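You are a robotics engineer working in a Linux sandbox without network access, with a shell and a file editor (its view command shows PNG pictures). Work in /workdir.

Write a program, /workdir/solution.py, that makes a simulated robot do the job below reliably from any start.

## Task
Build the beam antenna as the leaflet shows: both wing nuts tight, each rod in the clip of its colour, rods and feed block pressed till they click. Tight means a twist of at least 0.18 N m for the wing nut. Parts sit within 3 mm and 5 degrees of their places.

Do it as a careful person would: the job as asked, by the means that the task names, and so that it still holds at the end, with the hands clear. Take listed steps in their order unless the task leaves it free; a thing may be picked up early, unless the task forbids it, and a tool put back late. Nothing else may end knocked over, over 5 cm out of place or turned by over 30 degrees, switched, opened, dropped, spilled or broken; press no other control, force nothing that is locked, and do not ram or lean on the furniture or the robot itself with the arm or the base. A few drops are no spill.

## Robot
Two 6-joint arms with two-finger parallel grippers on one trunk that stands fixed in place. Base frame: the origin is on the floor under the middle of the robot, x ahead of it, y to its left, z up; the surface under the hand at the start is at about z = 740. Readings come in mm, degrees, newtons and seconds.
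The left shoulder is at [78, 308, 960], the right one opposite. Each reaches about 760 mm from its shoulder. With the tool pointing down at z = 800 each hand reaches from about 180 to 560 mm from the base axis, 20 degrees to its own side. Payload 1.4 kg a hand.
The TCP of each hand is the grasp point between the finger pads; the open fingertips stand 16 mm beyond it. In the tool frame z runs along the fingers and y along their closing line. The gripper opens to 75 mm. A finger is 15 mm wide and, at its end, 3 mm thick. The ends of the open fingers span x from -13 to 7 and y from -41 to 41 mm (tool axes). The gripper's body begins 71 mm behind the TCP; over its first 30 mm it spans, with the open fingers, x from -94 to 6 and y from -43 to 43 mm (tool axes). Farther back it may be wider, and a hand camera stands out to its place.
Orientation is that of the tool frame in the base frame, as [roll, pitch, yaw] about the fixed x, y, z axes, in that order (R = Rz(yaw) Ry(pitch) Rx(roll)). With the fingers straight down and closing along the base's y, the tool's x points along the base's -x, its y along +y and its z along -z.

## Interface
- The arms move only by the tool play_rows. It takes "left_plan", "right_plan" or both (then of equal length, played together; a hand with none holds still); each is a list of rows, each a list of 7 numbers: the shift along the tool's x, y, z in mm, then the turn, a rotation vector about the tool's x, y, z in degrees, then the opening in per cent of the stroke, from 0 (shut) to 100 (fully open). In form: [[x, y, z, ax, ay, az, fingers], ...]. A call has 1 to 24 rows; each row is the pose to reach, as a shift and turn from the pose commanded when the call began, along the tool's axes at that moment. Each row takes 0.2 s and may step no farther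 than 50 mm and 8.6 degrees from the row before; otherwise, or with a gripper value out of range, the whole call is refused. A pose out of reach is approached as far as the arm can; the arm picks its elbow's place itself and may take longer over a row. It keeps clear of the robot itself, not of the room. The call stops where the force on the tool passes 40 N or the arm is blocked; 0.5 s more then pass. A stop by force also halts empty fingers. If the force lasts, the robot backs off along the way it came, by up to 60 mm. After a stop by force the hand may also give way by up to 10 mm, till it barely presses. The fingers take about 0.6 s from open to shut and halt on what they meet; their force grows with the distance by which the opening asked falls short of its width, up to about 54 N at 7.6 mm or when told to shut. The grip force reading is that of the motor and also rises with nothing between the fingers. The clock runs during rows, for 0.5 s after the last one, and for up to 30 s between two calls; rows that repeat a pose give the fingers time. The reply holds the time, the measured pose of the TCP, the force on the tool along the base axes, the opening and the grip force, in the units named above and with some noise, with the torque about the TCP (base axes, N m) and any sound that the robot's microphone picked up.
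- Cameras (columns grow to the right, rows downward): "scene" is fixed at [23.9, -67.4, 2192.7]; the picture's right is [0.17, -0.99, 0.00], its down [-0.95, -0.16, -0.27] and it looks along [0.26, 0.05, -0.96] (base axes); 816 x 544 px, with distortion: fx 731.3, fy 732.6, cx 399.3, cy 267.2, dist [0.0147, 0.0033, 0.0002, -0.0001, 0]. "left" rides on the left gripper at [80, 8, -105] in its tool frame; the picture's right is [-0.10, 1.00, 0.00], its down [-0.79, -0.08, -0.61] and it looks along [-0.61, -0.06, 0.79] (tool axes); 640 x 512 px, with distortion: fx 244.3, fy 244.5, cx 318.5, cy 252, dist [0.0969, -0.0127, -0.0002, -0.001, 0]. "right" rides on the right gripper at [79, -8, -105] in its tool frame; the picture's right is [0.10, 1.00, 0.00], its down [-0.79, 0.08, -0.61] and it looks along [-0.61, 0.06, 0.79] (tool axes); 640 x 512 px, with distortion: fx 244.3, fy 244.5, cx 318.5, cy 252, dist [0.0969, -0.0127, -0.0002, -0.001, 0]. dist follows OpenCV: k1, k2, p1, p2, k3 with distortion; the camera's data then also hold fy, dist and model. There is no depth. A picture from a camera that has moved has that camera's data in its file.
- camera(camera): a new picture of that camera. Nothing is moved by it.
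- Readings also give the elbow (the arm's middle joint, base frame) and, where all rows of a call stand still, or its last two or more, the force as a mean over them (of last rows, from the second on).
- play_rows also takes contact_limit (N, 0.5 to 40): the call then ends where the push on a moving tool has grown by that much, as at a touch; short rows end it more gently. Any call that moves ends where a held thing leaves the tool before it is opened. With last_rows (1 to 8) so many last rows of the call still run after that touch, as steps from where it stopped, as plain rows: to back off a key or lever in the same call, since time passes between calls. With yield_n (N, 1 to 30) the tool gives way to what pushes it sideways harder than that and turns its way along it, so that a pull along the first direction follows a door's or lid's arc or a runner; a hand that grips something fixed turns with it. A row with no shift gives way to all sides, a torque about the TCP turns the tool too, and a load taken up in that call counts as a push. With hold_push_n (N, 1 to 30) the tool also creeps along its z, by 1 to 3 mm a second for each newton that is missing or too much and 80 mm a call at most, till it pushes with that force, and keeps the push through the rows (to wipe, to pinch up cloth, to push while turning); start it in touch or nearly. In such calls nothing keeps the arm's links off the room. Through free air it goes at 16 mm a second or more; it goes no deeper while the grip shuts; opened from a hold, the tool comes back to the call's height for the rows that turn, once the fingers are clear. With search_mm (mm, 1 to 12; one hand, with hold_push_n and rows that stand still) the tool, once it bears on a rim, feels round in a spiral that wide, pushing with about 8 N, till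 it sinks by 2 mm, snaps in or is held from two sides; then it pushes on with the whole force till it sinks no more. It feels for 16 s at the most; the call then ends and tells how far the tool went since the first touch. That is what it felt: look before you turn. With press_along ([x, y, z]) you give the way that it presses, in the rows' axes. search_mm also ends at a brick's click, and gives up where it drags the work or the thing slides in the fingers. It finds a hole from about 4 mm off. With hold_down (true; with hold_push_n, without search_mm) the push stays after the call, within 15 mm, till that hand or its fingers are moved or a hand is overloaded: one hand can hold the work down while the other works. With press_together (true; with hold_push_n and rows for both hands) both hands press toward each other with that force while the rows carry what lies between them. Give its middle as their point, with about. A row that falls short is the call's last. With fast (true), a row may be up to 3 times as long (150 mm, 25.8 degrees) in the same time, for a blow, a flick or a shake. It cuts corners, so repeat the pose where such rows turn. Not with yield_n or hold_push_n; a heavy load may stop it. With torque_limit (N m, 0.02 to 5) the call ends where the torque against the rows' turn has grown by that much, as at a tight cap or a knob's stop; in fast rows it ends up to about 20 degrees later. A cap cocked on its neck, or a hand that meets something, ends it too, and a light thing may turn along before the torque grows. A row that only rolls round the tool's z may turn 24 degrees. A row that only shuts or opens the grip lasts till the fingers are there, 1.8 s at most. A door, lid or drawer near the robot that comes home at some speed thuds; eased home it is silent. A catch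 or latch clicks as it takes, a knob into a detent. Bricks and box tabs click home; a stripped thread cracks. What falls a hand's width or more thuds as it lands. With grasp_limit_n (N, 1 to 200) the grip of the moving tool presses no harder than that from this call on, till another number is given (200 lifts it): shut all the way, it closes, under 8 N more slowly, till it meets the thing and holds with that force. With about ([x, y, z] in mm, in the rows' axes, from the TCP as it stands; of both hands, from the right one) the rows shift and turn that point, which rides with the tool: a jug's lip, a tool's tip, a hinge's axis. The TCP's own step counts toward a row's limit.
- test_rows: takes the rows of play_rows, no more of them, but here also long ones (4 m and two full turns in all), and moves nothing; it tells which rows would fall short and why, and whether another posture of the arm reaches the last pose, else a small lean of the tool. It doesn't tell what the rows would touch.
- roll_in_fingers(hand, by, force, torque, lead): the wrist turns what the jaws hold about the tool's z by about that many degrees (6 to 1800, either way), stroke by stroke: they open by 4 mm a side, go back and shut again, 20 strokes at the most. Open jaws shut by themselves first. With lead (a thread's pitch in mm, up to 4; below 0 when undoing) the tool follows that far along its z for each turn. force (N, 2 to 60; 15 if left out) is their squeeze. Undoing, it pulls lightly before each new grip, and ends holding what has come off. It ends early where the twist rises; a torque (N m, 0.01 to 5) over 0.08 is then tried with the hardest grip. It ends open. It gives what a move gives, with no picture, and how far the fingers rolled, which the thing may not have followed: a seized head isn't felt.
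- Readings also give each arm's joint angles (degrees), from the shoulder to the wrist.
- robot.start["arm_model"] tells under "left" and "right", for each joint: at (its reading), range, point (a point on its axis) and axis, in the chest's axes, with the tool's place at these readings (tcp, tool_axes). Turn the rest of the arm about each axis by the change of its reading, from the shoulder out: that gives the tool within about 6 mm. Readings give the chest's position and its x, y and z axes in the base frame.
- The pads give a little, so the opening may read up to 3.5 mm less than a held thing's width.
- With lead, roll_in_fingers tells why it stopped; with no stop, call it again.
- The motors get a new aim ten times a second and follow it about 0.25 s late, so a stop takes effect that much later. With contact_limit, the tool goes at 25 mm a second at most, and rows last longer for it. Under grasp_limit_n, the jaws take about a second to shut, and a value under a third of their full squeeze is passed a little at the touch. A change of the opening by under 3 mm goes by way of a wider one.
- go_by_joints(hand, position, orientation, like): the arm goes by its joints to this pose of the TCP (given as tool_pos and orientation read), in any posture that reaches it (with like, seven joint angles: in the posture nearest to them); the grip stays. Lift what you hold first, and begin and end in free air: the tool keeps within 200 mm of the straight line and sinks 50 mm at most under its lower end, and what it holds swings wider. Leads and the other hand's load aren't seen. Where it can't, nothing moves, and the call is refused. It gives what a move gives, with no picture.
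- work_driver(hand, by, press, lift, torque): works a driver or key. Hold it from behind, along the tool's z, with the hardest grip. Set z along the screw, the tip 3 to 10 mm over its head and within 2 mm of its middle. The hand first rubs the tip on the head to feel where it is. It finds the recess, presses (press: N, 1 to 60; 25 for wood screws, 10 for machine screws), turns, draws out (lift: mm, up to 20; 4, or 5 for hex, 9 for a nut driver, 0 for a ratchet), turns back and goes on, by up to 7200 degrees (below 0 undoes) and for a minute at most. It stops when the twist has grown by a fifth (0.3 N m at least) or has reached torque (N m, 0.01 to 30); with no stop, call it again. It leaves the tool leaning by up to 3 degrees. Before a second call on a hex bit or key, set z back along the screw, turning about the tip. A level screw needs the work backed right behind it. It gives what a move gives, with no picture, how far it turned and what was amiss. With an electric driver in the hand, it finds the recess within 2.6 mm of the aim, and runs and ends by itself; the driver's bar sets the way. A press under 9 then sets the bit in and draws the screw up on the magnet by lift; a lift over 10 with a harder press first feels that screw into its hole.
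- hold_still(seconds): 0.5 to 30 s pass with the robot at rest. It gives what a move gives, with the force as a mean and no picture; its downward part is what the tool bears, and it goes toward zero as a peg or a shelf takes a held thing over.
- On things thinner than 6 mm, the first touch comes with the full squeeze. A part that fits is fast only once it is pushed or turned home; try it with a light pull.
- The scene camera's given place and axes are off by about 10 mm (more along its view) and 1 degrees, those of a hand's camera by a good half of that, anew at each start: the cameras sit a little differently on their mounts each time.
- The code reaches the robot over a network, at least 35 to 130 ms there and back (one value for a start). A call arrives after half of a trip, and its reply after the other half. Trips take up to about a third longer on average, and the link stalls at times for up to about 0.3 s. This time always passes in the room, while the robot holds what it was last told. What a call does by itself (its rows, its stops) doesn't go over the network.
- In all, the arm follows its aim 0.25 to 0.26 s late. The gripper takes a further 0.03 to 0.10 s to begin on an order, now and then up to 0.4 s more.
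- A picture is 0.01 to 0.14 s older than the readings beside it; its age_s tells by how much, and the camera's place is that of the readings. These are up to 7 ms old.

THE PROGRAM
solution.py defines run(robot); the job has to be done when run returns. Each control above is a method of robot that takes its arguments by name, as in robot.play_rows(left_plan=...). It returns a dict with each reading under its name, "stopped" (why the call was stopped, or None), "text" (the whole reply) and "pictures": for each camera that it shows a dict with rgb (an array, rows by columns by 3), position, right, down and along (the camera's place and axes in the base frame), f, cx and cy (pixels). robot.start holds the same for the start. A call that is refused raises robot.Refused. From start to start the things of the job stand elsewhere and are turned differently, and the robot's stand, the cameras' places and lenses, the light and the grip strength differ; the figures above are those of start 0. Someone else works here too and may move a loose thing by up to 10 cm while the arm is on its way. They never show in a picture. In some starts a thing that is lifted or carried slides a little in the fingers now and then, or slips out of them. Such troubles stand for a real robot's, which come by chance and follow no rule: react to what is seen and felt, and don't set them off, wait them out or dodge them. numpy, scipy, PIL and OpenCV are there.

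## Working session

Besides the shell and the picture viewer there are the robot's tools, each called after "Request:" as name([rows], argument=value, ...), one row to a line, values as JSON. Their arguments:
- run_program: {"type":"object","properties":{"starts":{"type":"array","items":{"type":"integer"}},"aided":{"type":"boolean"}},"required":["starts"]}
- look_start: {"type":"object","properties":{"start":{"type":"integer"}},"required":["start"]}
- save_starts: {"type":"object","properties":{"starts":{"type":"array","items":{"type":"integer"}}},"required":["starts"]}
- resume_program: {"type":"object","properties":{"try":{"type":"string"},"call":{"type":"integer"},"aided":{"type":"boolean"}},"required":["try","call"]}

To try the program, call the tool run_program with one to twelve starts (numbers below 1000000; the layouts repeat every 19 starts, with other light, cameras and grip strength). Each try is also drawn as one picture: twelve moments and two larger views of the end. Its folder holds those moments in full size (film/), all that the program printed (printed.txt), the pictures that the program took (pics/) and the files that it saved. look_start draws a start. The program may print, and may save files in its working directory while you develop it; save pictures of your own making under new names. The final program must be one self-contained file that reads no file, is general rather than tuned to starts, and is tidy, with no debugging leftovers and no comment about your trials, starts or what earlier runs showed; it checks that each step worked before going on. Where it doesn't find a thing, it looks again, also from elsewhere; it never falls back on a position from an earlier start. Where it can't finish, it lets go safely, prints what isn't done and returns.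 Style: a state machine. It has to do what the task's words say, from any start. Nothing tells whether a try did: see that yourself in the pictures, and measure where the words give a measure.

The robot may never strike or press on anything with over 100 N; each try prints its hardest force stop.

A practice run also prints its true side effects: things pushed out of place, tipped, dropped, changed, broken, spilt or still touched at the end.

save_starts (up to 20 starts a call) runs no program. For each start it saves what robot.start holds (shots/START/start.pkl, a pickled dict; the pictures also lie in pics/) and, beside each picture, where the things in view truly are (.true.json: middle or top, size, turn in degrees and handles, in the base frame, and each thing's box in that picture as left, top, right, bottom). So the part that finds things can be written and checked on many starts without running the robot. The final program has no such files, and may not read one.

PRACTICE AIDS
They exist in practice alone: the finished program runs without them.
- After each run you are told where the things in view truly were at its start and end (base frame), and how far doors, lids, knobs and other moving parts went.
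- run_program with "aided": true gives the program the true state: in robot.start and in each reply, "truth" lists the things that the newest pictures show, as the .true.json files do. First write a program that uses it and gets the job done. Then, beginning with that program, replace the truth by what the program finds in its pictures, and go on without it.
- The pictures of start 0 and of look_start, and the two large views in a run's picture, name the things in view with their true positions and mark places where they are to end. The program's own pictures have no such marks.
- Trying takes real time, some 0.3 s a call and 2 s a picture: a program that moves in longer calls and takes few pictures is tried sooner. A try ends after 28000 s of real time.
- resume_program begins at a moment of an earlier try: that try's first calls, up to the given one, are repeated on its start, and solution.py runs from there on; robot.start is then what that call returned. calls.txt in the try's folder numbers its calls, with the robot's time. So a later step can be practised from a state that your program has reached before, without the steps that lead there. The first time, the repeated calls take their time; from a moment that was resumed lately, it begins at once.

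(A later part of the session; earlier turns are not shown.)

```bash
cd /workdir; cat src/g_arm.py
```

```text
# ---------------------------------------------------------------------------- one arm

BACK_OFF, RISE, SKY = 32.0, 26.0, 90.0


class Trouble(Exception):
    """A step did not work as planned."""


def read_pose(reply, side):
    T = shift(reply[side + "_tool_pos"])
    T[:3, :3] = Rotation.from_euler("xyz", reply[side + "_orientation"], degrees=True).as_matrix()
    return T


def row_lengths(poses):
    """The steps between these poses, as shares of the longest step that a row may take."""
    steps = differences(poses[1:], poses[:-1])
    return np.maximum(np.linalg.norm(steps[:, :3], axis=1) / 50, np.linalg.norm(steps[:, 3:], axis=1) / 8.6)


class Arm:
    """Moves one hand to true poses on the bench, allowing for the soft joints and their friction."""

    STIFFNESS = np.radians([80, 80, 80, 10, 10, 10])
    FRICTION = np.array([[-0.24, -0.85, -0.55, -0.35, -0.3, -0.3], [0.26, 0.85, 0.4, 0.35, 0.3, 0.33]])
    TUCKED = np.array([0, 5, 95, 76, 90, 0.0])

    def __init__(self, robot, side, bench):
        self.robot, self.side, self.bench, self.sign = robot, side, bench, 1 if side == "left" else -1
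        self.chain = Chain(robot.start["arm_model"][side], np.array(robot.start["chest position"]))
        self.mount = inverse(read_pose(robot.start, side)) @ View(robot.start["pictures"][side]).pose
        self.calibration = Calibration(self.chain, np.eye(4), self.mount)
        self.correction, self.load, self.clicked = np.eye(4), None, False
        self.parking = self.TUCKED + [40 * self.sign * self.chain.axes[0, 2], 0, 0, 0, 0, 0]
        self.take(robot.start)
        self.aim, self.asked, self.aim_known = self.joints, STROKE, False

    def take(self, reply):
        self.reply = reply
        self.joints = self.chain.solve(read_pose(reply, self.side)[None])[0]
        self.opening = float(reply[self.side + "_grip_width"])
        self.force = np.array(reply[self.side + "_wrist_force"], float)
        self.torque = np.array(reply[self.side + "_torque"], float)
        self.clicked |= any(sound in str(reply.get("heard")) for sound in ("snap", "click"))

    @property
    def slack(self):
        return self.aim - self.joints

    @property
    def pose(self):
        return self.correction @ self.calibration.tools(self.joints, self.slack)[0]

    @property
    def base(self):
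        return carry(self.calibration.stand, self.chain.points[0])

    def solve(self, poses, slack=0.0):
        return self.calibration.joints(inverse(self.correction) @ np.reshape(poses, (-1, 4, 4)), slack)

    def poses(self, joints):
        return self.correction @ self.calibration.tools(joints)

    def room(self, poses):
        return self.chain.room(self.solve(poses))

    def strain(self, tools):
        """A cost for rows of tool poses, and the ways to and from them, that grows as the joints near their limits.

        A stretched elbow costs extra, as the hand is then less steady.
        """
        back, room, elbow = inverse(self.calibration.stand), np.full(len(tools), np.inf), np.full(len(tools), np.inf)
        for moved in (tools, tools @ shift(0, 0, -BACK_OFF), shift(0, 0, RISE) @ tools):
            if (near := room > 0).any():
                joints = self.chain.solve(back @ moved[near]) - self.calibration.usual_errors
                room[near] = np.minimum(room[near], self.chain.room(joints) + (0 if moved is tools else 2))
                elbow[near] = np.minimum(elbow[near], joints[:, 2])
        costs = (np.maximum(0, 16 - room) / 14) ** 2 + 0.4 * np.maximum(0, 4 - room) + (np.maximum(0, 62 - elbow) / 26) ** 2
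        return np.where(room > 0, costs, np.inf)

    def balls(self, opening=None):
        """The balls that cover the hand and its load."""
        hand = hand_balls(round(self.opening if opening is None else max(opening, self.opening)))
        return hand if self.load is None else np.vstack([hand, part_balls(*self.load)])

    def effort(self, joints, force, point=(0, 0, 0), torque=(0, 0, 0)):
        """How far the aim must lead these joints to put this force at a point of the tool, and this torque."""
        tool, axes, points = self.chain.forward(joints)
        back = self.calibration.stand[:3, :3].T
        lever = (tool[:, :3, :3] @ np.array(point, float) + tool[:, :3, 3])[:, None] - points
        moment = cross(lever, (np.array(force, float) @ back.T).reshape(-1, 1, 3)) / 1000 + back @ np.array(torque)
        return (axes * moment).sum(2) / self.STIFFNESS

    def jump(self, joints):
        """Goes to a posture in free air by an absolute order, after which the aim is known exactly."""
        tool = self.chain.forward(joints)[0][0]
        like = np.zeros(7)
        like[self.chain.used] = joints
        self.take(self.robot.go_by_joints(
            hand=self.side, position=tool[:3, 3].tolist(), like=like.tolist(),
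            orientation=Rotation.from_matrix(tool[:3, :3]).as_euler("xyz", degrees=True).tolist()))
        self.aim, self.aim_known = np.array(joints, float), not self.reply["stopped"]

    def play(self, aims, opening=None, **options):
        """Plays rows through these aims of the joints, with more rows where the steps are too long.

        The fingers open at once, but close only when the arm has arrived.
        """
        aims = np.vstack([self.aim, aims])
        while (lengths := row_lengths(self.chain.forward(aims)[0])).max() > 0.97:
            long = np.flatnonzero(lengths > 0.97)
            aims = np.insert(aims, long + 1, (aims[long] + aims[long + 1]) / 2, axis=0)
        opening = self.asked if opening is None else opening
        aims, openings = aims[1:], np.where((aims[:-1] == aims[-1]).all(1), opening, max(opening, self.asked))
        while len(aims):
            tools = self.chain.forward(np.vstack([self.aim, aims[:24]]))[0]
            steps = differences(inverse(tools[0]) @ tools[1:], np.eye(4)[None])
            steps = steps[:np.argmax(np.r_[np.linalg.norm(steps[:, 3:], axis=1), 999] > 168)]
            rows = np.c_[steps, 100 * openings[:len(steps)] / STROKE].round(4).tolist()
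            self.asked = openings[len(rows) - 1]
            self.take(self.robot.play_rows(**{self.side + "_plan": rows}, **options))
            if self.reply["stopped"] or "out of reach" in self.reply["text"]:
                self.aim, self.aim_known = self.joints, False
                raise Trouble(f"the {self.side} arm stopped: {self.reply['stopped'] or 'out of reach'}")
            self.aim, aims, openings = aims[len(rows) - 1], aims[len(rows):], openings[len(rows):]

    def grip(self, opening, rows=3):
        self.play([self.aim] * rows, opening)

    def lead(self, path):
        """How far the aim must lead each posture of a path for the joints to overcome their friction."""
        lead, anchor, leads = self.slack.clip(*self.FRICTION), self.joints, []
        for joints in path:
            moved = abs(joints - anchor) > 0.03
            lead = np.where(moved, np.where(joints > anchor, self.FRICTION[1], self.FRICTION[0]), lead)
            anchor = np.where(moved, joints, anchor)
            leads.append(lead)
        return np.array(leads)

    def travel(self, path, pace=0.8, opening=None, rest=1):
        """Follows a path of postures from the present one, easing in and out; pace 1 is the top speed."""
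        path = np.vstack([self.joints, path])
        bends = abs(np.diff(path[:, 2])) / 12
        gone = np.r_[0, np.cumsum(np.maximum(row_lengths(self.chain.forward(path)[0]), bends) + 1e-6)]
        ramp = 1 + 2.5 * min(1, pace + 0.2)
        count = int(np.ceil(gone[-1] / pace + ramp))
        k = np.arange(count) + 0.5
        speed = np.minimum(1, np.minimum(k / ramp, ((count - k) / (ramp + 0.5)) ** 1.5))
        steps = np.column_stack([np.interp(np.cumsum(speed) / speed.sum() * gone[-1], gone, q) for q in path.T])
        aims = steps + self.lead(steps)
        self.play(np.vstack([aims, *[aims[-1]] * rest]), opening)

    def transit(self, goal, opening=None, rises=3):
        """Goes to a posture through free air, on as low a way as clears everything. A long way begins with a rise."""
        if self.chain.room(goal[None])[0] < -6:
            raise Trouble(f"the {self.side} arm cannot reach there")
        if not self.aim_known:
            self.jump(self.joints)
        obstacles, balls, share = self.bench.obstacles(), self.balls(opening), np.linspace(0, 1, 49)[:, None]
        if rises == 3 and norm((self.poses(goal)[0] - self.pose)[:3, 3]) > 70 and obstacles.clearance(self.pose, balls) < 15:
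            self.lift_out()
        self.correction = np.eye(4)
        best = None
        for tuck, lift in ((0, 0), (0, 4), (0.15, 3), (0, 9), (0.3, 6), (0.1, 14), (0.5, 9), (0.8, 9), (1, 15)):
            wait = min(0.25, 0.012 * lift + 0.2 * tuck)
            path = self.joints + (goal - self.joints) * ease((share - wait) / (1 - 2 * wait))
            rise = ease(np.minimum(share, 1 - share) / 0.35)
            path += rise * (tuck * (self.TUCKED - path) * [0, 1, 1, 1, 1, 0] - [0, lift, 0, 0, 0, 0])
            poses = self.poses(path)
            gaps, gone = obstacles.clearance(poses, balls), np.r_[0, np.cumsum(row_lengths(poses))]
            wanted = np.minimum(14, np.minimum(gaps[0] + 12 * gone, gaps[-1] + 12 * (gone[-1] - gone)) - 1)
            lack = (wanted - gaps).max()
            if best is None or lack < best[0]:
                best = lack, path, (gaps - np.minimum(4 if rises else 1, wanted)).min()
            if lack <= 0:
                break
        if best[2] > -1:
            self.travel(best[1][1:], 0.85, opening, 2)
        elif rises:
            self.lift_out()
            self.transit(goal, opening, rises - 1)
        else:
            raise Trouble(f"the {self.side} arm has no free way")

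    def hover(self, pose, height, opening=None):
        """Goes to this height above a pose, or to a lower one if that is out of reach."""
        above = np.array([shift(0, 0, share * height) @ pose for share in (1, 0.7, 0.4)])
        self.transit(self.solve(above[np.argmax(np.minimum(self.room(above), 0))])[0], opening)

    def approach(self, goal, opening=None):
        """Goes to a pose near the work, from above unless the hand is already there."""
        off = difference(goal, self.pose)
        if norm(off[:3]) > 15 or norm(off[3:]) > 12 or not self.aim_known:
            self.hover(goal, RISE, opening)
        self.slide(goal, 0.35, opening, 2)

    def withdraw(self, step, pace):
        """Takes the open hand away by this shift. Where that is out of reach, it leans the hand or goes less far."""
        axis = unit(cross(self.pose[:3, 3] - self.base, Z))
        ways = np.array(list(itertools.product((1, 0.7, 0.4), (0, 4, -4, 8, -8, 13))))
        goals = np.array([nudge(self.pose, np.r_[share * step, lean * axis]) for share, lean in ways])
        costs = np.maximum(0, -self.room(goals)) + 6 * (1 - ways[:, 0]) + abs(ways[:, 1]) / 6
        self.slide(goals[costs.argmin()], pace, rest=2)

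    def rise(self, height=RISE, pace=0.35):
        self.withdraw(height * Z, pace)

    def back_off(self):
        self.withdraw(-BACK_OFF * self.pose[:3, 2], 0.3)

    def lift_out(self):
        """Lifts the hand and its load, first drawing them sideways from under anything above, or into reach."""
        obstacles, balls, pose = self.bench.obstacles(), self.balls(), self.pose

        def cost(way):
            out_of_reach = max(0, -self.room([shift(corner) @ pose for corner in way]).min())
            return obstacles.shortfall(pose, balls, [*way, way[-1] + SKY * Z]) + out_of_reach + norm(way[-1][:2]) / 60

        ways = [[RISE * Z]]
        if cost(ways[0]) > 0.5:
            for height, length, yaw in itertools.product((5, 12), (15, 30, 50, 80), range(0, 360, 30)):
                aside = carry(turn(yaw * Z), length * X)
                ways.append([height * Z, height * Z + aside, RISE * Z + aside])
        *via, goal = (shift(corner) @ pose for corner in min(ways, key=cost))
        note("lift out", len(ways), goal[:3, 3] - pose[:3, 3])
        self.slide(goal, 0.2 if via else 0.35, rest=2, via=via)

    def let_go(self, opening):
        self.load = None
        self.grip(opening)

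    def press(self, tool, force, point):
        """Presses straight down with a point of the tool, which meets firm ground when the tool has this pose."""
        joints = self.solve(tool)
        aim = joints[0] + self.effort(joints, -force * Z, point)[0]
        aim += 0.5 * self.lead(self.solve(shift(0, 0, -3) @ tool))[0] * (force > 0)
        self.play([self.aim + share * (aim - self.aim) for share in (0.35, 0.7, 1)])

    def park(self):
        if abs(self.joints - self.parking).max() > 4:
            self.transit(self.parking)

    def viewpoint(self, target, height, swing=0):
        """A posture with the hand at this height from which the camera looks as steeply as it can at the target."""
        azimuth, mount = heading(target - self.base), self.calibration.mount
        sight, poses, slants = unit(mount[:3, 2] - 0.38 * mount[:3, 1]), [], []
        for lean, back, side in itertools.product(range(0, 41, 8), (6, 0), (0, -25, 25)):
            T = turn(azimuth * Z) @ turn(-lean * Y) @ turn((swing + side) * Z) @ turn(back * Y) @ DOWN
            ray, eye = T[:3, :3] @ sight, T[:3, :3] @ mount[:3, 3]
            distance = (height + eye[2] - target[2]) / max(-ray[2], 0.2)
            poses.append(shift(target - distance * ray - eye) @ T)
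            slants.append(distance + abs(side))
        poses = np.array(poses)
        good = (self.room(poses) > 6) & (self.bench.obstacles().clearance(poses, self.balls(STROKE)) > 10)
        return self.solve(poses[np.argmin(np.where(good, slants, np.inf))])[0] if good.any() else None

    def line(self, start, goal):
        """The postures along a straight line between two poses."""
        count = int(3 * row_lengths(np.array([start, goal]))[0]) + 1
        return self.solve([blend(start, goal, (k + 1) / count) for k in range(count)])

    def slide(self, goal, pace=0.3, opening=None, rest=1, via=()):
        path = np.vstack([self.line(*ends) for ends in zip((self.pose, *via), (*via, goal))])
        if self.chain.room(path).min() < min(-6, self.chain.room(self.joints[None])[0] - 3):
            raise Trouble(f"the {self.side} arm cannot reach there")
        lead = self.lead(path)[-1]
        self.travel(path + self.solve(goal, lead) - path[-1], pace, opening, rest)

    def settle(self, goal, within=0.7, tries=4, point=(0, 0, 0), height=2.0):
        """Nudges the joints, each from the side on which it rests, till a point of the tool is at its goal."""
        for attempt in range(tries + 1):
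            off = difference(goal @ shift(point), self.pose @ shift(point))
            if attempt == tries or (norm(off[:2]) < within and abs(off[2]) < height and norm(off[3:]) < 1.5):
                return off
            error, due = self.nudges(off, point, np.array([within, within, height, 1.5, 1.5, 1.5]))
            lead = np.where(due, self.FRICTION[(error > 0).astype(int), range(6)], self.slack)
            lead = np.where(due & (self.slack * error > 0), (lead + self.slack) / 2, lead)
            play = self.calibration.errors(self.joints, lead) - self.calibration.errors(self.joints, self.slack)
            aim = self.joints + error - play[0] + lead
            self.play([self.aim + share * (aim - self.aim) for share in (0.6, 0.9, 1)])

    def nudges(self, off, point, tolerance):
        """The turns of as few joints as will do, for a small move of a point of the tool."""
        place = self.poses(self.joints + np.vstack([np.zeros(6), 0.1 * np.eye(6)])) @ shift(point)
        J = differences(place[1:], place[:1]).T / 0.1 / tolerance[:, None]
        best = None
        for due in itertools.product((False, True), repeat=6):
            used = J * due
            error = np.linalg.solve(used.T @ used + 0.05 * np.eye(6), used.T @ (off / tolerance))
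            flips = np.array(due) * (0.1 + 0.15 * (self.slack * error < 0))
            cost = norm(J @ error - off / tolerance) ** 2 + flips.sum() + 0.05 * error @ error
            if best is None or cost < best[0]:
                best = cost, error, np.array(due)
        return best[1:]

    def picture(self):
        picture = self.robot.camera(camera=self.side)["pictures"][self.side]
        self.joints = self.chain.solve((View(picture).pose @ inverse(self.mount))[None])[0]
        return picture

    def study_fingers(self, pictures, opening):
        """Finds how the camera sits on the hand from pictures of the empty fingers."""
        views = [View(picture) for picture in pictures]
        for view in views:
            view.pose = self.calibration.mount
        shape, eye, doubt = hand_shape(round(opening, 1)), views[0].pose[:3, 3], Calibration.DOUBT[30:]
        starts = sorted(itertools.product((0, -5, 5, -10, 10), (0, -4, 4, -8, 8), (0, -7, 7, -14, 14)), key=norm)
        results = []
        for start in starts:
            results.append(fit(shape, shift(start), views, doubt, (6, 4, 2), prior=np.eye(4), most=120, pivot=eye))
            if len(results) > 6 and max(result[1] for result in results) > 0.78:
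                break
        pose = max(results, key=lambda result: result[1])[0]
        pose, found, information = fit(shape, pose, views, doubt, (3, 2), prior=np.eye(4), pivot=eye)
        if found > 0.55:
            self.calibration.add_glance(inverse(pose) @ views[0].pose, information / len(views))
        return found

    def look(self, picture=None, learn=True):
        """Takes a picture and locates it on the bench, which also teaches the calibration and finds the boom."""
        view, calibration, bench = View(picture or self.picture()), self.calibration, self.bench
        view.pose, doubt = calibration.expect(self.joints, self.slack)
        if not learn:
            doubt = doubt + spread(1.5, 1.5, 2, 0.3, 0.3, 0.3)
        tool = view.pose @ inverse(calibration.mount)
        hide_hand(view, tool, self.opening, 3 if calibration.glances else 14)
        others = [(shape_of(self.load[0]), tool @ self.load[1])] if self.load else []
        blur = 240 * np.sqrt(np.trace(doubt[:3, :3]) / 200 ** 2 + np.radians(1) ** 2 * np.trace(doubt[3:, 3:]))
        start = find_board(view, doubt) if blur > 9 else None
        pose, view.found, information, boom = bench.locate(view, doubt, (7, 4, 2), others, start)
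        if view.found < 0.55:
            pose, view.found, information, boom = bench.locate(view, 9 * doubt, (14, 8, 4, 2), others, start)
        view.doubt = doubt
        if view.found > 0.52:
            view.pose, bench.boom = pose, boom
            view.doubt = np.linalg.inv(np.linalg.inv(doubt) + calibration.trust(information))
            if learn:
                calibration.add_sight(self.joints, self.slack, pose, information)
        self.correction = view.pose @ inverse(calibration.expect(self.joints, self.slack)[0])
        view.tool = view.pose @ inverse(calibration.mount)
        note("look", self.side, view.found, difference(pose, tool @ calibration.mount), "boom", carry(bench.boom, BOOM.middle) - BOOM.middle, view)
        return view

    def close_up(self, view):
        """The same picture in the tool's frame, for a look at what the fingers hold."""
        view = copy.copy(view)
        view.pose, view.doubt = self.calibration.mount, Calibration.GRAIN
        hide_hand(view, np.eye(4), self.opening, 1)
        return view
```

```bash
cd /workdir; W=170 dev/lg 031_start40 807 830 XXXX | grep look; cat dev/show.py; cat src/d_things.py src/f_board.py
```

```text
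807 look right 0.7 [0.17 -0.0 0.0 -0.0 0.0 -0. ] boom [0.1 -0.5 0.0]
810 look right 0.76 [0.0 0.1 0.2 0.0 -0.0 0.0] boom [0.2 -0.9 0.0]
814 look right 0.7 [-0.4 0.43 0.0 -0.0 -0.1 -0.0] boom [1.0 -1.0 0.0]
816 look right 0.54 [0.8 -0.6 -0.5 -0.0 -0.3 -0.1 ] boom [0.3 -1.1 0.0]
820 look right 0.59 [-0.0 -0.0 0.7 0.0 0.0 -0.0] boom [-0.8 0.4 0. ]
821 look right 0.58 [-0.1 -0.0 0.6 0.0 0.0 -0. ] boom [-0.9 0.6 0.0]
824 look right 0.61 [-0.2 0.3 0.5 0.0 0.0 0.0] boom [-0.3 -0.4 0.0]
829 look right 0.56 [-0.3 0.1 0.5 0.0 0. 0.0] boom [-0.3 -0.7 -0.0]
"""show.py RUN n1 n2 ..: crops round the hand of the views at these calls"""
from exp import *
run=sys.argv[1]; a=[x for x in sys.argv[2:] if not x.startswith('-')]; full='-f' in sys.argv; bare='-b' in sys.argv; want=list(map(int,a)); ims=[]
R=[int(x[2:]) for x in sys.argv if x.startswith('-r')]; R=R[0] if R else 60
with open(f'/workdir/runs/{run}/views.pkl','rb') as f:
    while True:
        try: d=pickle.load(f)
        except EOFError: break
        N=d['note']
        if N['n'] in want:
            v=unpack(d); items=[(shape_of(N['load'][0]),v.tool@N['load'][1])] if N['load'] else [(shape_of(N['name']),N['loose'][N['name']])] if N['name'] in N['loose'] else []
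            im=draw(v,[] if bare else items,1 if full else 200/R,None if full else around(v,carry(v.tool,(0,0,25)),R),gain=1.3)
            cv2.putText(im,str(N['n']),(4,16),0,.6,(0,0,255),2); ims.append(im)
        if N['n']>max(want): break
c=min(len(ims),2 if full else 4); ims+=[ims[0]*0]*(-len(ims)%c)
cv2.imwrite('/workdir/v/s.png',np.vstack([np.hstack(ims[i:i+c]) for i in range(0,len(ims),c)]))


# ---------------------------------------------------------------------------- the kit and the hand

TABLE, MAT, BOOM_TOP, STUD_TOP = 740.0, 752.0, 785.7, 797.2
MAT_LOW, MAT_HIGH = np.array([-195.0, -430.0]), np.array([145.0, 430.0])
STUDS = (218.0, 160.0)
CLIPS = {"black": 116, "white": 64, "brown": 22, "red": -22, "orange": -68, "yellow": -116, "green": -166, "blue": -218}
LENGTHS = {"black": 176, "white": 164, "brown": 154, "red": 150, "orange": 146, "yellow": 142, "green": 138,
           "blue": 134}
HOLDERS = list(itertools.product((-130, -60, 10, 80), (-338, 338)))
STROKE = 75.0


def board_shape():
    """The work board with its cradle, holders, rails and pegs."""
    shape = Shape(2.5)
    for side in (-1, 1):
        for y in (189, 0, -191):
            shape.box((side * 16.3 - 5.4, y - 9, MAT), (side * 16.3 + 5.4, y + 9, 777.5), 0.8)
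        shape.box((-14.6, side * 240.45 - 3.05, MAT), (14.6, side * 240.45 + 3.05, 777.1), 0.8)
    for place in HOLDERS:
        shape.socket(place, (11.15, 12.1), (6.8, 7.8), MAT, 763.5)
    shape.socket((-143, -140), (11.2, 9.2), (6.8, 4.7), MAT, 763.6)
    for y in (158, 122):
        shape.box((-165, y - 5, MAT), (-121, y + 5, 765.3), 0.8)
    for y in (35, -40):
        shape.cylinder((-143, y, MAT), (-143, y, 759.8), 2.2, (False, True))
    shape.spacing = 8
    shape.box([*MAT_LOW, TABLE], [*MAT_HIGH, MAT], foot=False)
    return shape.done()


def boom_shape():
    shape = Shape(2.5)
    shape.box((-9.6, -234.3, 765.7), (9.6, 234.3, BOOM_TOP))
    for y in CLIPS.values():
        shape.socket((0, y), (10.15, 9.2), (7.05, 6.0), BOOM_TOP, 794.3)
        shape.box((-10.15, y - 9.2, 771.8), (10.15, y + 9.2, BOOM_TOP), edges=False)
        for side in (-1, 1):
            shape.edge((side * 10.15, y - 9.2, 771.8), (side * 10.15, y + 9.2, 771.8), side * X, -Z)
            for end in (-1, 1):
                corner = np.array([side * 10.15, y + end * 9.2, 0])
                shape.edge(corner + 771.8 * Z, corner + BOOM_TOP * Z, side * X, end * Y)
    for y in STUDS:
        shape.cylinder((0, y, BOOM_TOP), (0, y, STUD_TOP), 2.6, (False, True))
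    return shape.done()


def rod_shape(colour):
    """A rod along y, on its plug."""
    shape = Shape(1.5)
    shape.box((-10, -14, 8), (10, 14, 23.8), 1.2)
    shape.box((-5.9, -6.9, 0), (5.9, 6.9, 8.5))
    if colour == "white":
        shape.socket((0, 0), (6.9, 8.95), (5.2, 7.2), 23.8, 31.8)
    shape.spacing = 3
    for side in (-1, 1):
        shape.cylinder((0, side * 14, 15.8), (0, side * LENGTHS[colour] / 2, 15.8), 3, (False, True))
    return shape.done()


def feed_shape():
    shape = Shape(1.5)
    shape.box((-10, -15, 7), (10, 15, 23), 1.5)
    shape.box((-4, -6, 0), (4, 6, 7.5))
    shape.cylinder((0, 0, 23), (0, 0, 30.6), 3.2, (False, True))
    return shape.done()


def nut_shape():
    """A wing nut with its wings along x."""
    shape = Shape(1.0)
    shape.cylinder((0, 0, 0), (0, 0, 9.1), 6)
    shape.circle(9.1 * Z, Z, 3, hole=True)
    shape.circle(0 * Z, -Z, 3, hole=True)
    wing = [(5, 1.45), (9.6, 4.05), (15.9, 11.3), (15.6, 19.1), (10.8, 19.7), (5, 9.05)]
    for side in (-1, 1):
        shape.plate([(side * x, z) for x, z in wing], 1.3, range(5))
    return shape.done()


def bracket_shape():
    """The mast bracket with its holes along x."""
    shape = Shape(2.0)
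    shape.box((-42, -17.9, 0), (42, 17.9, 4.2))
    for x in (-29, 29):
        shape.circle(np.array([x, 0, 4.2]), Z, 3.7, hole=True)
        shape.circle(np.array([x, 0, 0]), -Z, 3.7, hole=True)
    shape.box((-7.3, -17, 2.5), (7.3, 17, 12), 1.5, foot=False)
    shape.spacing = 4
    for x in (-4.9, -3.3, -0.8, 0.8, 3.3, 4.9):
        shape.edge((x, -15, 12.3), (x, 15, 12.3), Z, Z)
    return shape.done()


# Cross-sections of a finger: z, front and back x, and inner and outer y from its pad.
FINGER = [(16, 5.7, -3.8, 0, 2.75), (8, 6.2, -11.2, 0, 4.15), (-2, 6, -20.7, 0.3, 5.6), (-20, 7.3, -34.7, 1.1, 9.8),
          (-38, 6.5, -44, 2.4, 18.7), (-55, 6.5, -75, 3, 24.5), (-71, 6, -94, 3, 24.5)]


def finger_rings(opening, side):
    return [np.array([(x, side * (opening / 2 + y), z)
                      for x, y in ((front, outer), (front, inner), (back, inner), (back, inner + 2))])
            for z, front, back, inner, outer in FINGER]


@functools.lru_cache(maxsize=64)
def hand_shape(opening):
    """The fingers and the gripper's body, in the tool frame."""
    shape = Shape(1.5)
    for side in (-1, 1):
        rings = finger_rings(opening, side)
        shape.edge(rings[0][0], rings[0][1], X, Z, count=2)
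        shape.edge(rings[0][1], rings[0][2], -side * Y, Z)
        for k, (a, b) in enumerate(zip(rings, rings[1:])):
            if k < 4:
                shape.edge(a[0], b[0], X, unit(side * Y + 0.5 * Z - 0.3 * X))
                shape.edge(a[1], b[1], X, -side * Y)
                shape.edge(a[2], b[2], -X, -side * Y)
            shape.solid(np.vstack([a, b]))
    shape.box((-94, -50, -105), (8, 50, -54), edges=False)
    shape.box((-80, -38, -170), (-5, 38, -100), edges=False)
    return shape.done()


@functools.lru_cache(maxsize=64)
def hand_balls(opening):
    """Balls (x, y, z, radius) that cover the hand, with more to spare the farther they are from the fingertips."""
    balls, table = [], np.array(FINGER, float)[::-1]
    for z in (14.7, 12, 9, 5.5, 1.5, -3, -8.5, -15, -23, -32, -42, -53, -65):
        front, back, inner, outer = (np.interp(z, table[:, 0], column) for column in table[:, 1:].T)
        for share in np.linspace(0, 1, int((front - back) / (3 + 0.11 * (16 - z))) + 1):
            half = np.interp(share, (0, 1), ((outer - inner) / 2, 1.2))
            x = np.interp(share, (0, 1), (front - (outer - inner) / 2, back + 1.2))
            balls += [(x, side * (opening / 2 + inner + half), z, half + 0.05 * (16 - z)) for side in (-1, 1)]
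    balls += [(x, y, -83, 15) for x in (-84, -64, -44, -24, -4) for y in (-33, -16, 0, 16, 33)]
    balls += [(0, y, -62, 11) for y in (-36, -18, 0, 18, 36)]
    balls += [(85, y, -112, 15) for y in (-8, 8)] + [(x, 0, -115, 11) for x in (5, 20, 35, 50, 65)]
    balls += [(-44, 0, z, radius) for z, radius in ((-115, 38), (-150, 42), (-190, 48), (-230, 48))]
    return np.array(balls)


BOARD, BOOM = board_shape(), boom_shape()
FIXTURE = joined([(BOARD, np.eye(4)), (BOOM, np.eye(4))])
SHAPES = {**{colour: rod_shape(colour) for colour in CLIPS}, "feed": feed_shape(), "nut": nut_shape(),
          "bracket": bracket_shape()}


# ---------------------------------------------------------------------------- finding the board


def hide_hand(view, tool, opening, margin):
    """Marks the pixels that the camera's own hand covers."""
    mask = np.zeros(view.blind.shape, np.uint8)
    for corners in hand_shape(round(opening)).corners:
        outline = cv2.convexHull(view.pixels(carry(tool, corners)).astype(np.int32))
        cv2.fillConvexPoly(mask, outline, 1)
    view.blind = cv2.dilate(mask, np.ones((2 * margin + 1,) * 2, np.uint8)) > 0


class MatPixels:
    """A picture's pixels that show the pale blue mat, and those of the table round it."""

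    def __init__(self, view, middle):
        tones = cv2.GaussianBlur(view.rgb, (0, 0), 1.5).astype(np.float32) + 4
        red, green, blue = np.log(tones).transpose(2, 0, 1)
        colours = np.dstack([blue - red, 2 * green - red - blue, tones.mean(2)])
        grid = np.stack(np.meshgrid(np.arange(-200, 200, 8.0), np.arange(-500, 500, 8.0), [MAT]), -1).reshape(-1, 3)
        pixels = view.pixels(grid + middle)
        seen = view.sample(colours, np.vstack([pixels[view.shows(pixels)], view.lens[:2, 2]]))
        seen = seen[seen[:, 2] >= 0.55 * np.percentile(seen[:, 2], 80)]
        usual = np.median(seen[seen[:, 0] >= np.percentile(seen[:, 0], 65, method="lower")], axis=0)
        off = colours - usual
        clear = (colours[..., 2] > 0.4 * usual[2]) & ~view.blind
        mat = clear & (off[..., 0] > -0.08) & (off[..., 0] < 0.15) & (abs(off[..., 1]) < 0.1)
        mat = cv2.morphologyEx(mat.astype(np.uint8), cv2.MORPH_OPEN, np.ones((5, 5), np.uint8))
        table = (clear & (off[..., 0] < -0.3)).astype(np.uint8)
        near = np.ones((31, 31), np.uint8)
        groups = [mat, mat & cv2.dilate(table, near), table & cv2.dilate(mat, near)]
        groups = [np.argwhere(group)[:, ::-1] for group in groups]
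        groups = [group[np.linspace(0, len(group) - 1, min(len(group), 400)).astype(int)] for group in groups]
        self.inside = np.repeat([1, 1, -1], [len(group) for group in groups])
        self.rays = view.rays(np.vstack(groups)) @ view.pose[:3, :3] if len(self.inside) else np.zeros((0, 3))

    def misfit(self, cameras, tolerance):
        """For rows of camera poses on the bench: how many pixels would fall on the wrong side of the mat's edge."""
        rays = self.rays @ cameras[:, :3, :3].transpose(0, 2, 1)
        eye = cameras[:, None, :3, 3]
        spots = eye[..., :2] + rays[..., :2] * (MAT - eye[..., 2:]) / np.minimum(rays[..., 2:], -1e-3)
        wrong = np.maximum(np.maximum(MAT_LOW - spots, spots - MAT_HIGH).max(2) * self.inside, 0)
        return (wrong / (wrong + tolerance)).sum(1)


def find_stand(views):
    """Roughly the robot's base frame on the bench, from pictures whose poses are in the base frame."""
    pixels = [MatPixels(view, np.array([480, 0, 0])) for view in views]
    best = np.array([500.0, 0, 0])
    for steps, counts in (((40, 40, 1), (5, 10, 0)), ((12, 12, 3), (3, 3, 3))):
        trials = best + np.array(list(itertools.product(*(range(-n, n + 1) for n in counts)))) * steps
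        stands = np.array([turn(-yaw * Z) @ shift(-x, -y, 0) for x, y, yaw in trials])
        cost = sum(p.misfit(stands @ view.pose, 40) for p, view in zip(pixels, views)) + trials[:, 2] ** 2
        best = trials[cost.argmin()]
    return stands[cost.argmin()]


def find_board(view, doubt):
    """Locates a camera whose pose is only roughly known: first by the mat, then by the fixture's edges."""
    pixels, given, random = MatPixels(view, np.zeros(3)), view.pose, np.random.default_rng(0)
    mean, scatter = np.zeros(6), doubt
    for tolerance in np.geomspace(40, 4, 12):
        steps = random.multivariate_normal(mean, scatter, 200)
        cameras = np.tile(given, (len(steps), 1, 1))
        cameras[:, :3, :3] = Rotation.from_rotvec(steps[:, 3:], degrees=True).as_matrix() @ given[:3, :3]
        cameras[:, :3, 3] += steps[:, :3]
        cost = pixels.misfit(cameras, tolerance) + (steps @ np.linalg.inv(doubt) * steps).sum(1)
        best = steps[cost.argsort()[:25]]
        mean, scatter = best.mean(0), 0.3 * scatter + np.cov(best.T)
    view.pose = nudge(given, mean)
    starts = np.vstack([np.zeros(6), random.multivariate_normal(np.zeros(6), scatter + doubt / 100, 4)])
    eye = view.pose[:3, 3]
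    results = [fit(FIXTURE, nudge(shift(eye), start) @ shift(-eye), [view], doubt, (12, 8, 5, 3, 2), (), np.eye(4),
                   600, eye) for start in starts]
    board = max(results, key=lambda result: result[1])[0]
    view.pose = given
    return inverse(board) @ nudge(given, mean)


# ---------------------------------------------------------------------------- the bench


def shape_of(name):
    return SHAPES[name.split()[0]]


def part_balls(name, pose):
    cloud = shape_of(name).cloud
    cloud = cloud[np.unique(np.floor(cloud / 4).astype(int), axis=0, return_index=True)[1]]
    return np.c_[carry(pose, cloud), np.full(len(cloud), 1.0)]


def ground(points, margin=2):
    """The height of the mat or the table under these points."""
    inside = ((points[..., :2] > MAT_LOW - margin) & (points[..., :2] < MAT_HIGH + margin)).all(-1)
    return np.where(inside, MAT, TABLE)


def headroom(points):
    """How far these points are from the ground, and from the zones behind and beside the board that are kept free."""
    x, y, z = points[..., 0], abs(points[..., 1]), points[..., 2]
    behind = np.maximum.reduce([0.58 * (z - TABLE) - 0.81 * (x - 178), y - 250, z - 1010])
    beside = np.maximum.reduce([495 - y, 0.7 * (z - 822 - (y - 495)), z - 875])
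    return np.minimum.reduce([z - ground(points), behind, beside])


class Obstacles:
    """Surface points that the hand and its load must keep clear of."""

    FAR = 16.0

    def __init__(self, clouds):
        points = np.vstack(clouds)
        self.tree, self.top = cKDTree(points, balanced_tree=False), points[:, 2].max()

    def clearance(self, poses, balls, floor=True):
        """For rows of poses: the least gap that these balls leave, up to FAR."""
        poses = np.reshape(poses, (-1, 4, 4))
        points = balls[:, :3] @ poses[:, :3, :3].transpose(0, 2, 1) + poses[:, None, :3, 3]
        radius = np.broadcast_to(balls[:, 3], points.shape[:2])
        gaps = np.minimum(headroom(points) - radius if floor else np.full(radius.shape, self.FAR), self.FAR)
        for low, high in ((-9, 6), (6, 15), (15, 50)):
            near = (radius > low) & (radius <= high) & (points[..., 2] - radius < self.top + self.FAR)
            distance = self.tree.query(points[near], eps=0.05, distance_upper_bound=high + self.FAR)[0]
            gaps[near] = np.minimum(gaps[near], distance - radius[near])
        return gaps.min(1)

    def shortfall(self, pose, balls, corners):
        """By how much these balls come nearer to things than they should, shifted from a pose by way of these corners."""
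        corners = np.vstack([np.zeros(3), corners])
        gone = np.r_[0, np.cumsum(np.linalg.norm(np.diff(corners, axis=0), axis=1))]
        steps = np.arange(0, gone[-1] + 1, 3)
        shifts = np.column_stack([np.interp(steps, gone, column) for column in corners.T])
        gaps = self.clearance([shift(step) @ pose for step in shifts], balls, False)
        return max(0, (np.minimum(4, gaps[0] - 1.5 + 0.15 * steps) - gaps).max())


class Bench:
    """What is known of the bench: where the boom lies, what is on it, and where the loose parts are."""

    BOOM_DOUBT = np.diag([0.6, 1.5, 0.1, 0.02, 0.2, 0.1]) ** 2

    def __init__(self):
        self.boom, self.assembly = np.eye(4), BOOM
        self.mounted, self.loose = {}, {}

    def mount(self, name, seat):
        """Notes a part as sitting on the boom, at a pose in the boom's frame; None takes it off."""
        self.loose.pop(name, None)
        self.mounted = {key: pose for key, pose in {**self.mounted, name: seat}.items() if pose is not None}
        self.assembly = joined([(BOOM, np.eye(4)), *((shape_of(key), pose) for key, pose in self.mounted.items())])

    def parts(self, without=None):
        return [(shape_of(name), pose) for name, pose in self.loose.items() if name != without]

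    def things(self, without=None):
        return [(BOARD, np.eye(4)), (self.assembly, self.boom), *self.parts(without)]

    def obstacles(self, without=None, more=()):
        return Obstacles([carry(pose, shape.cloud) for shape, pose in [*self.things(without), *more]])

    def locate(self, view, doubt, reaches, others, start=None):
        """Finds a picture's camera by the board and the boom, which may have slid in its cradle.

        Gives the camera's pose, the share of edges found, the information on the camera, and the boom's pose.
        """
        eye = view.pose[:3, 3]
        moved = np.eye(4) if start is None else view.pose @ inverse(start)
        lever = lever_matrix(eye - BOOM.middle)
        play = lever @ self.BOOM_DOUBT @ lever.T
        covariance = np.block([[doubt, doubt], [doubt, doubt + play]])
        rest = shift(carry(self.boom, BOOM.middle) * [1, 1, 0]) @ turn(heading(self.boom[:3, 0]) * Z)
        (board, boom), found, information = fit_together(
            [BOARD, self.assembly], [moved, moved @ rest], [np.eye(4), rest], [view], covariance, eye, reaches,
            [*others, *self.parts()], 450)
        on_boom = information[6:, 6:]
        information = information[:6, :6] + np.linalg.solve(np.eye(6) + on_boom @ play, on_boom)
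        found = np.concatenate(found)
        return inverse(board) @ view.pose, found.sum() / (len(found) + 10), information, inverse(board) @ boom
```

```bash
cd /workdir/dev; python show.py 031_start40 807 814 816 847 -r100 -b; ls ../runs/031_start40/pics | head -3
```

```text
000_left.json
000_left.png
000_right.json
```

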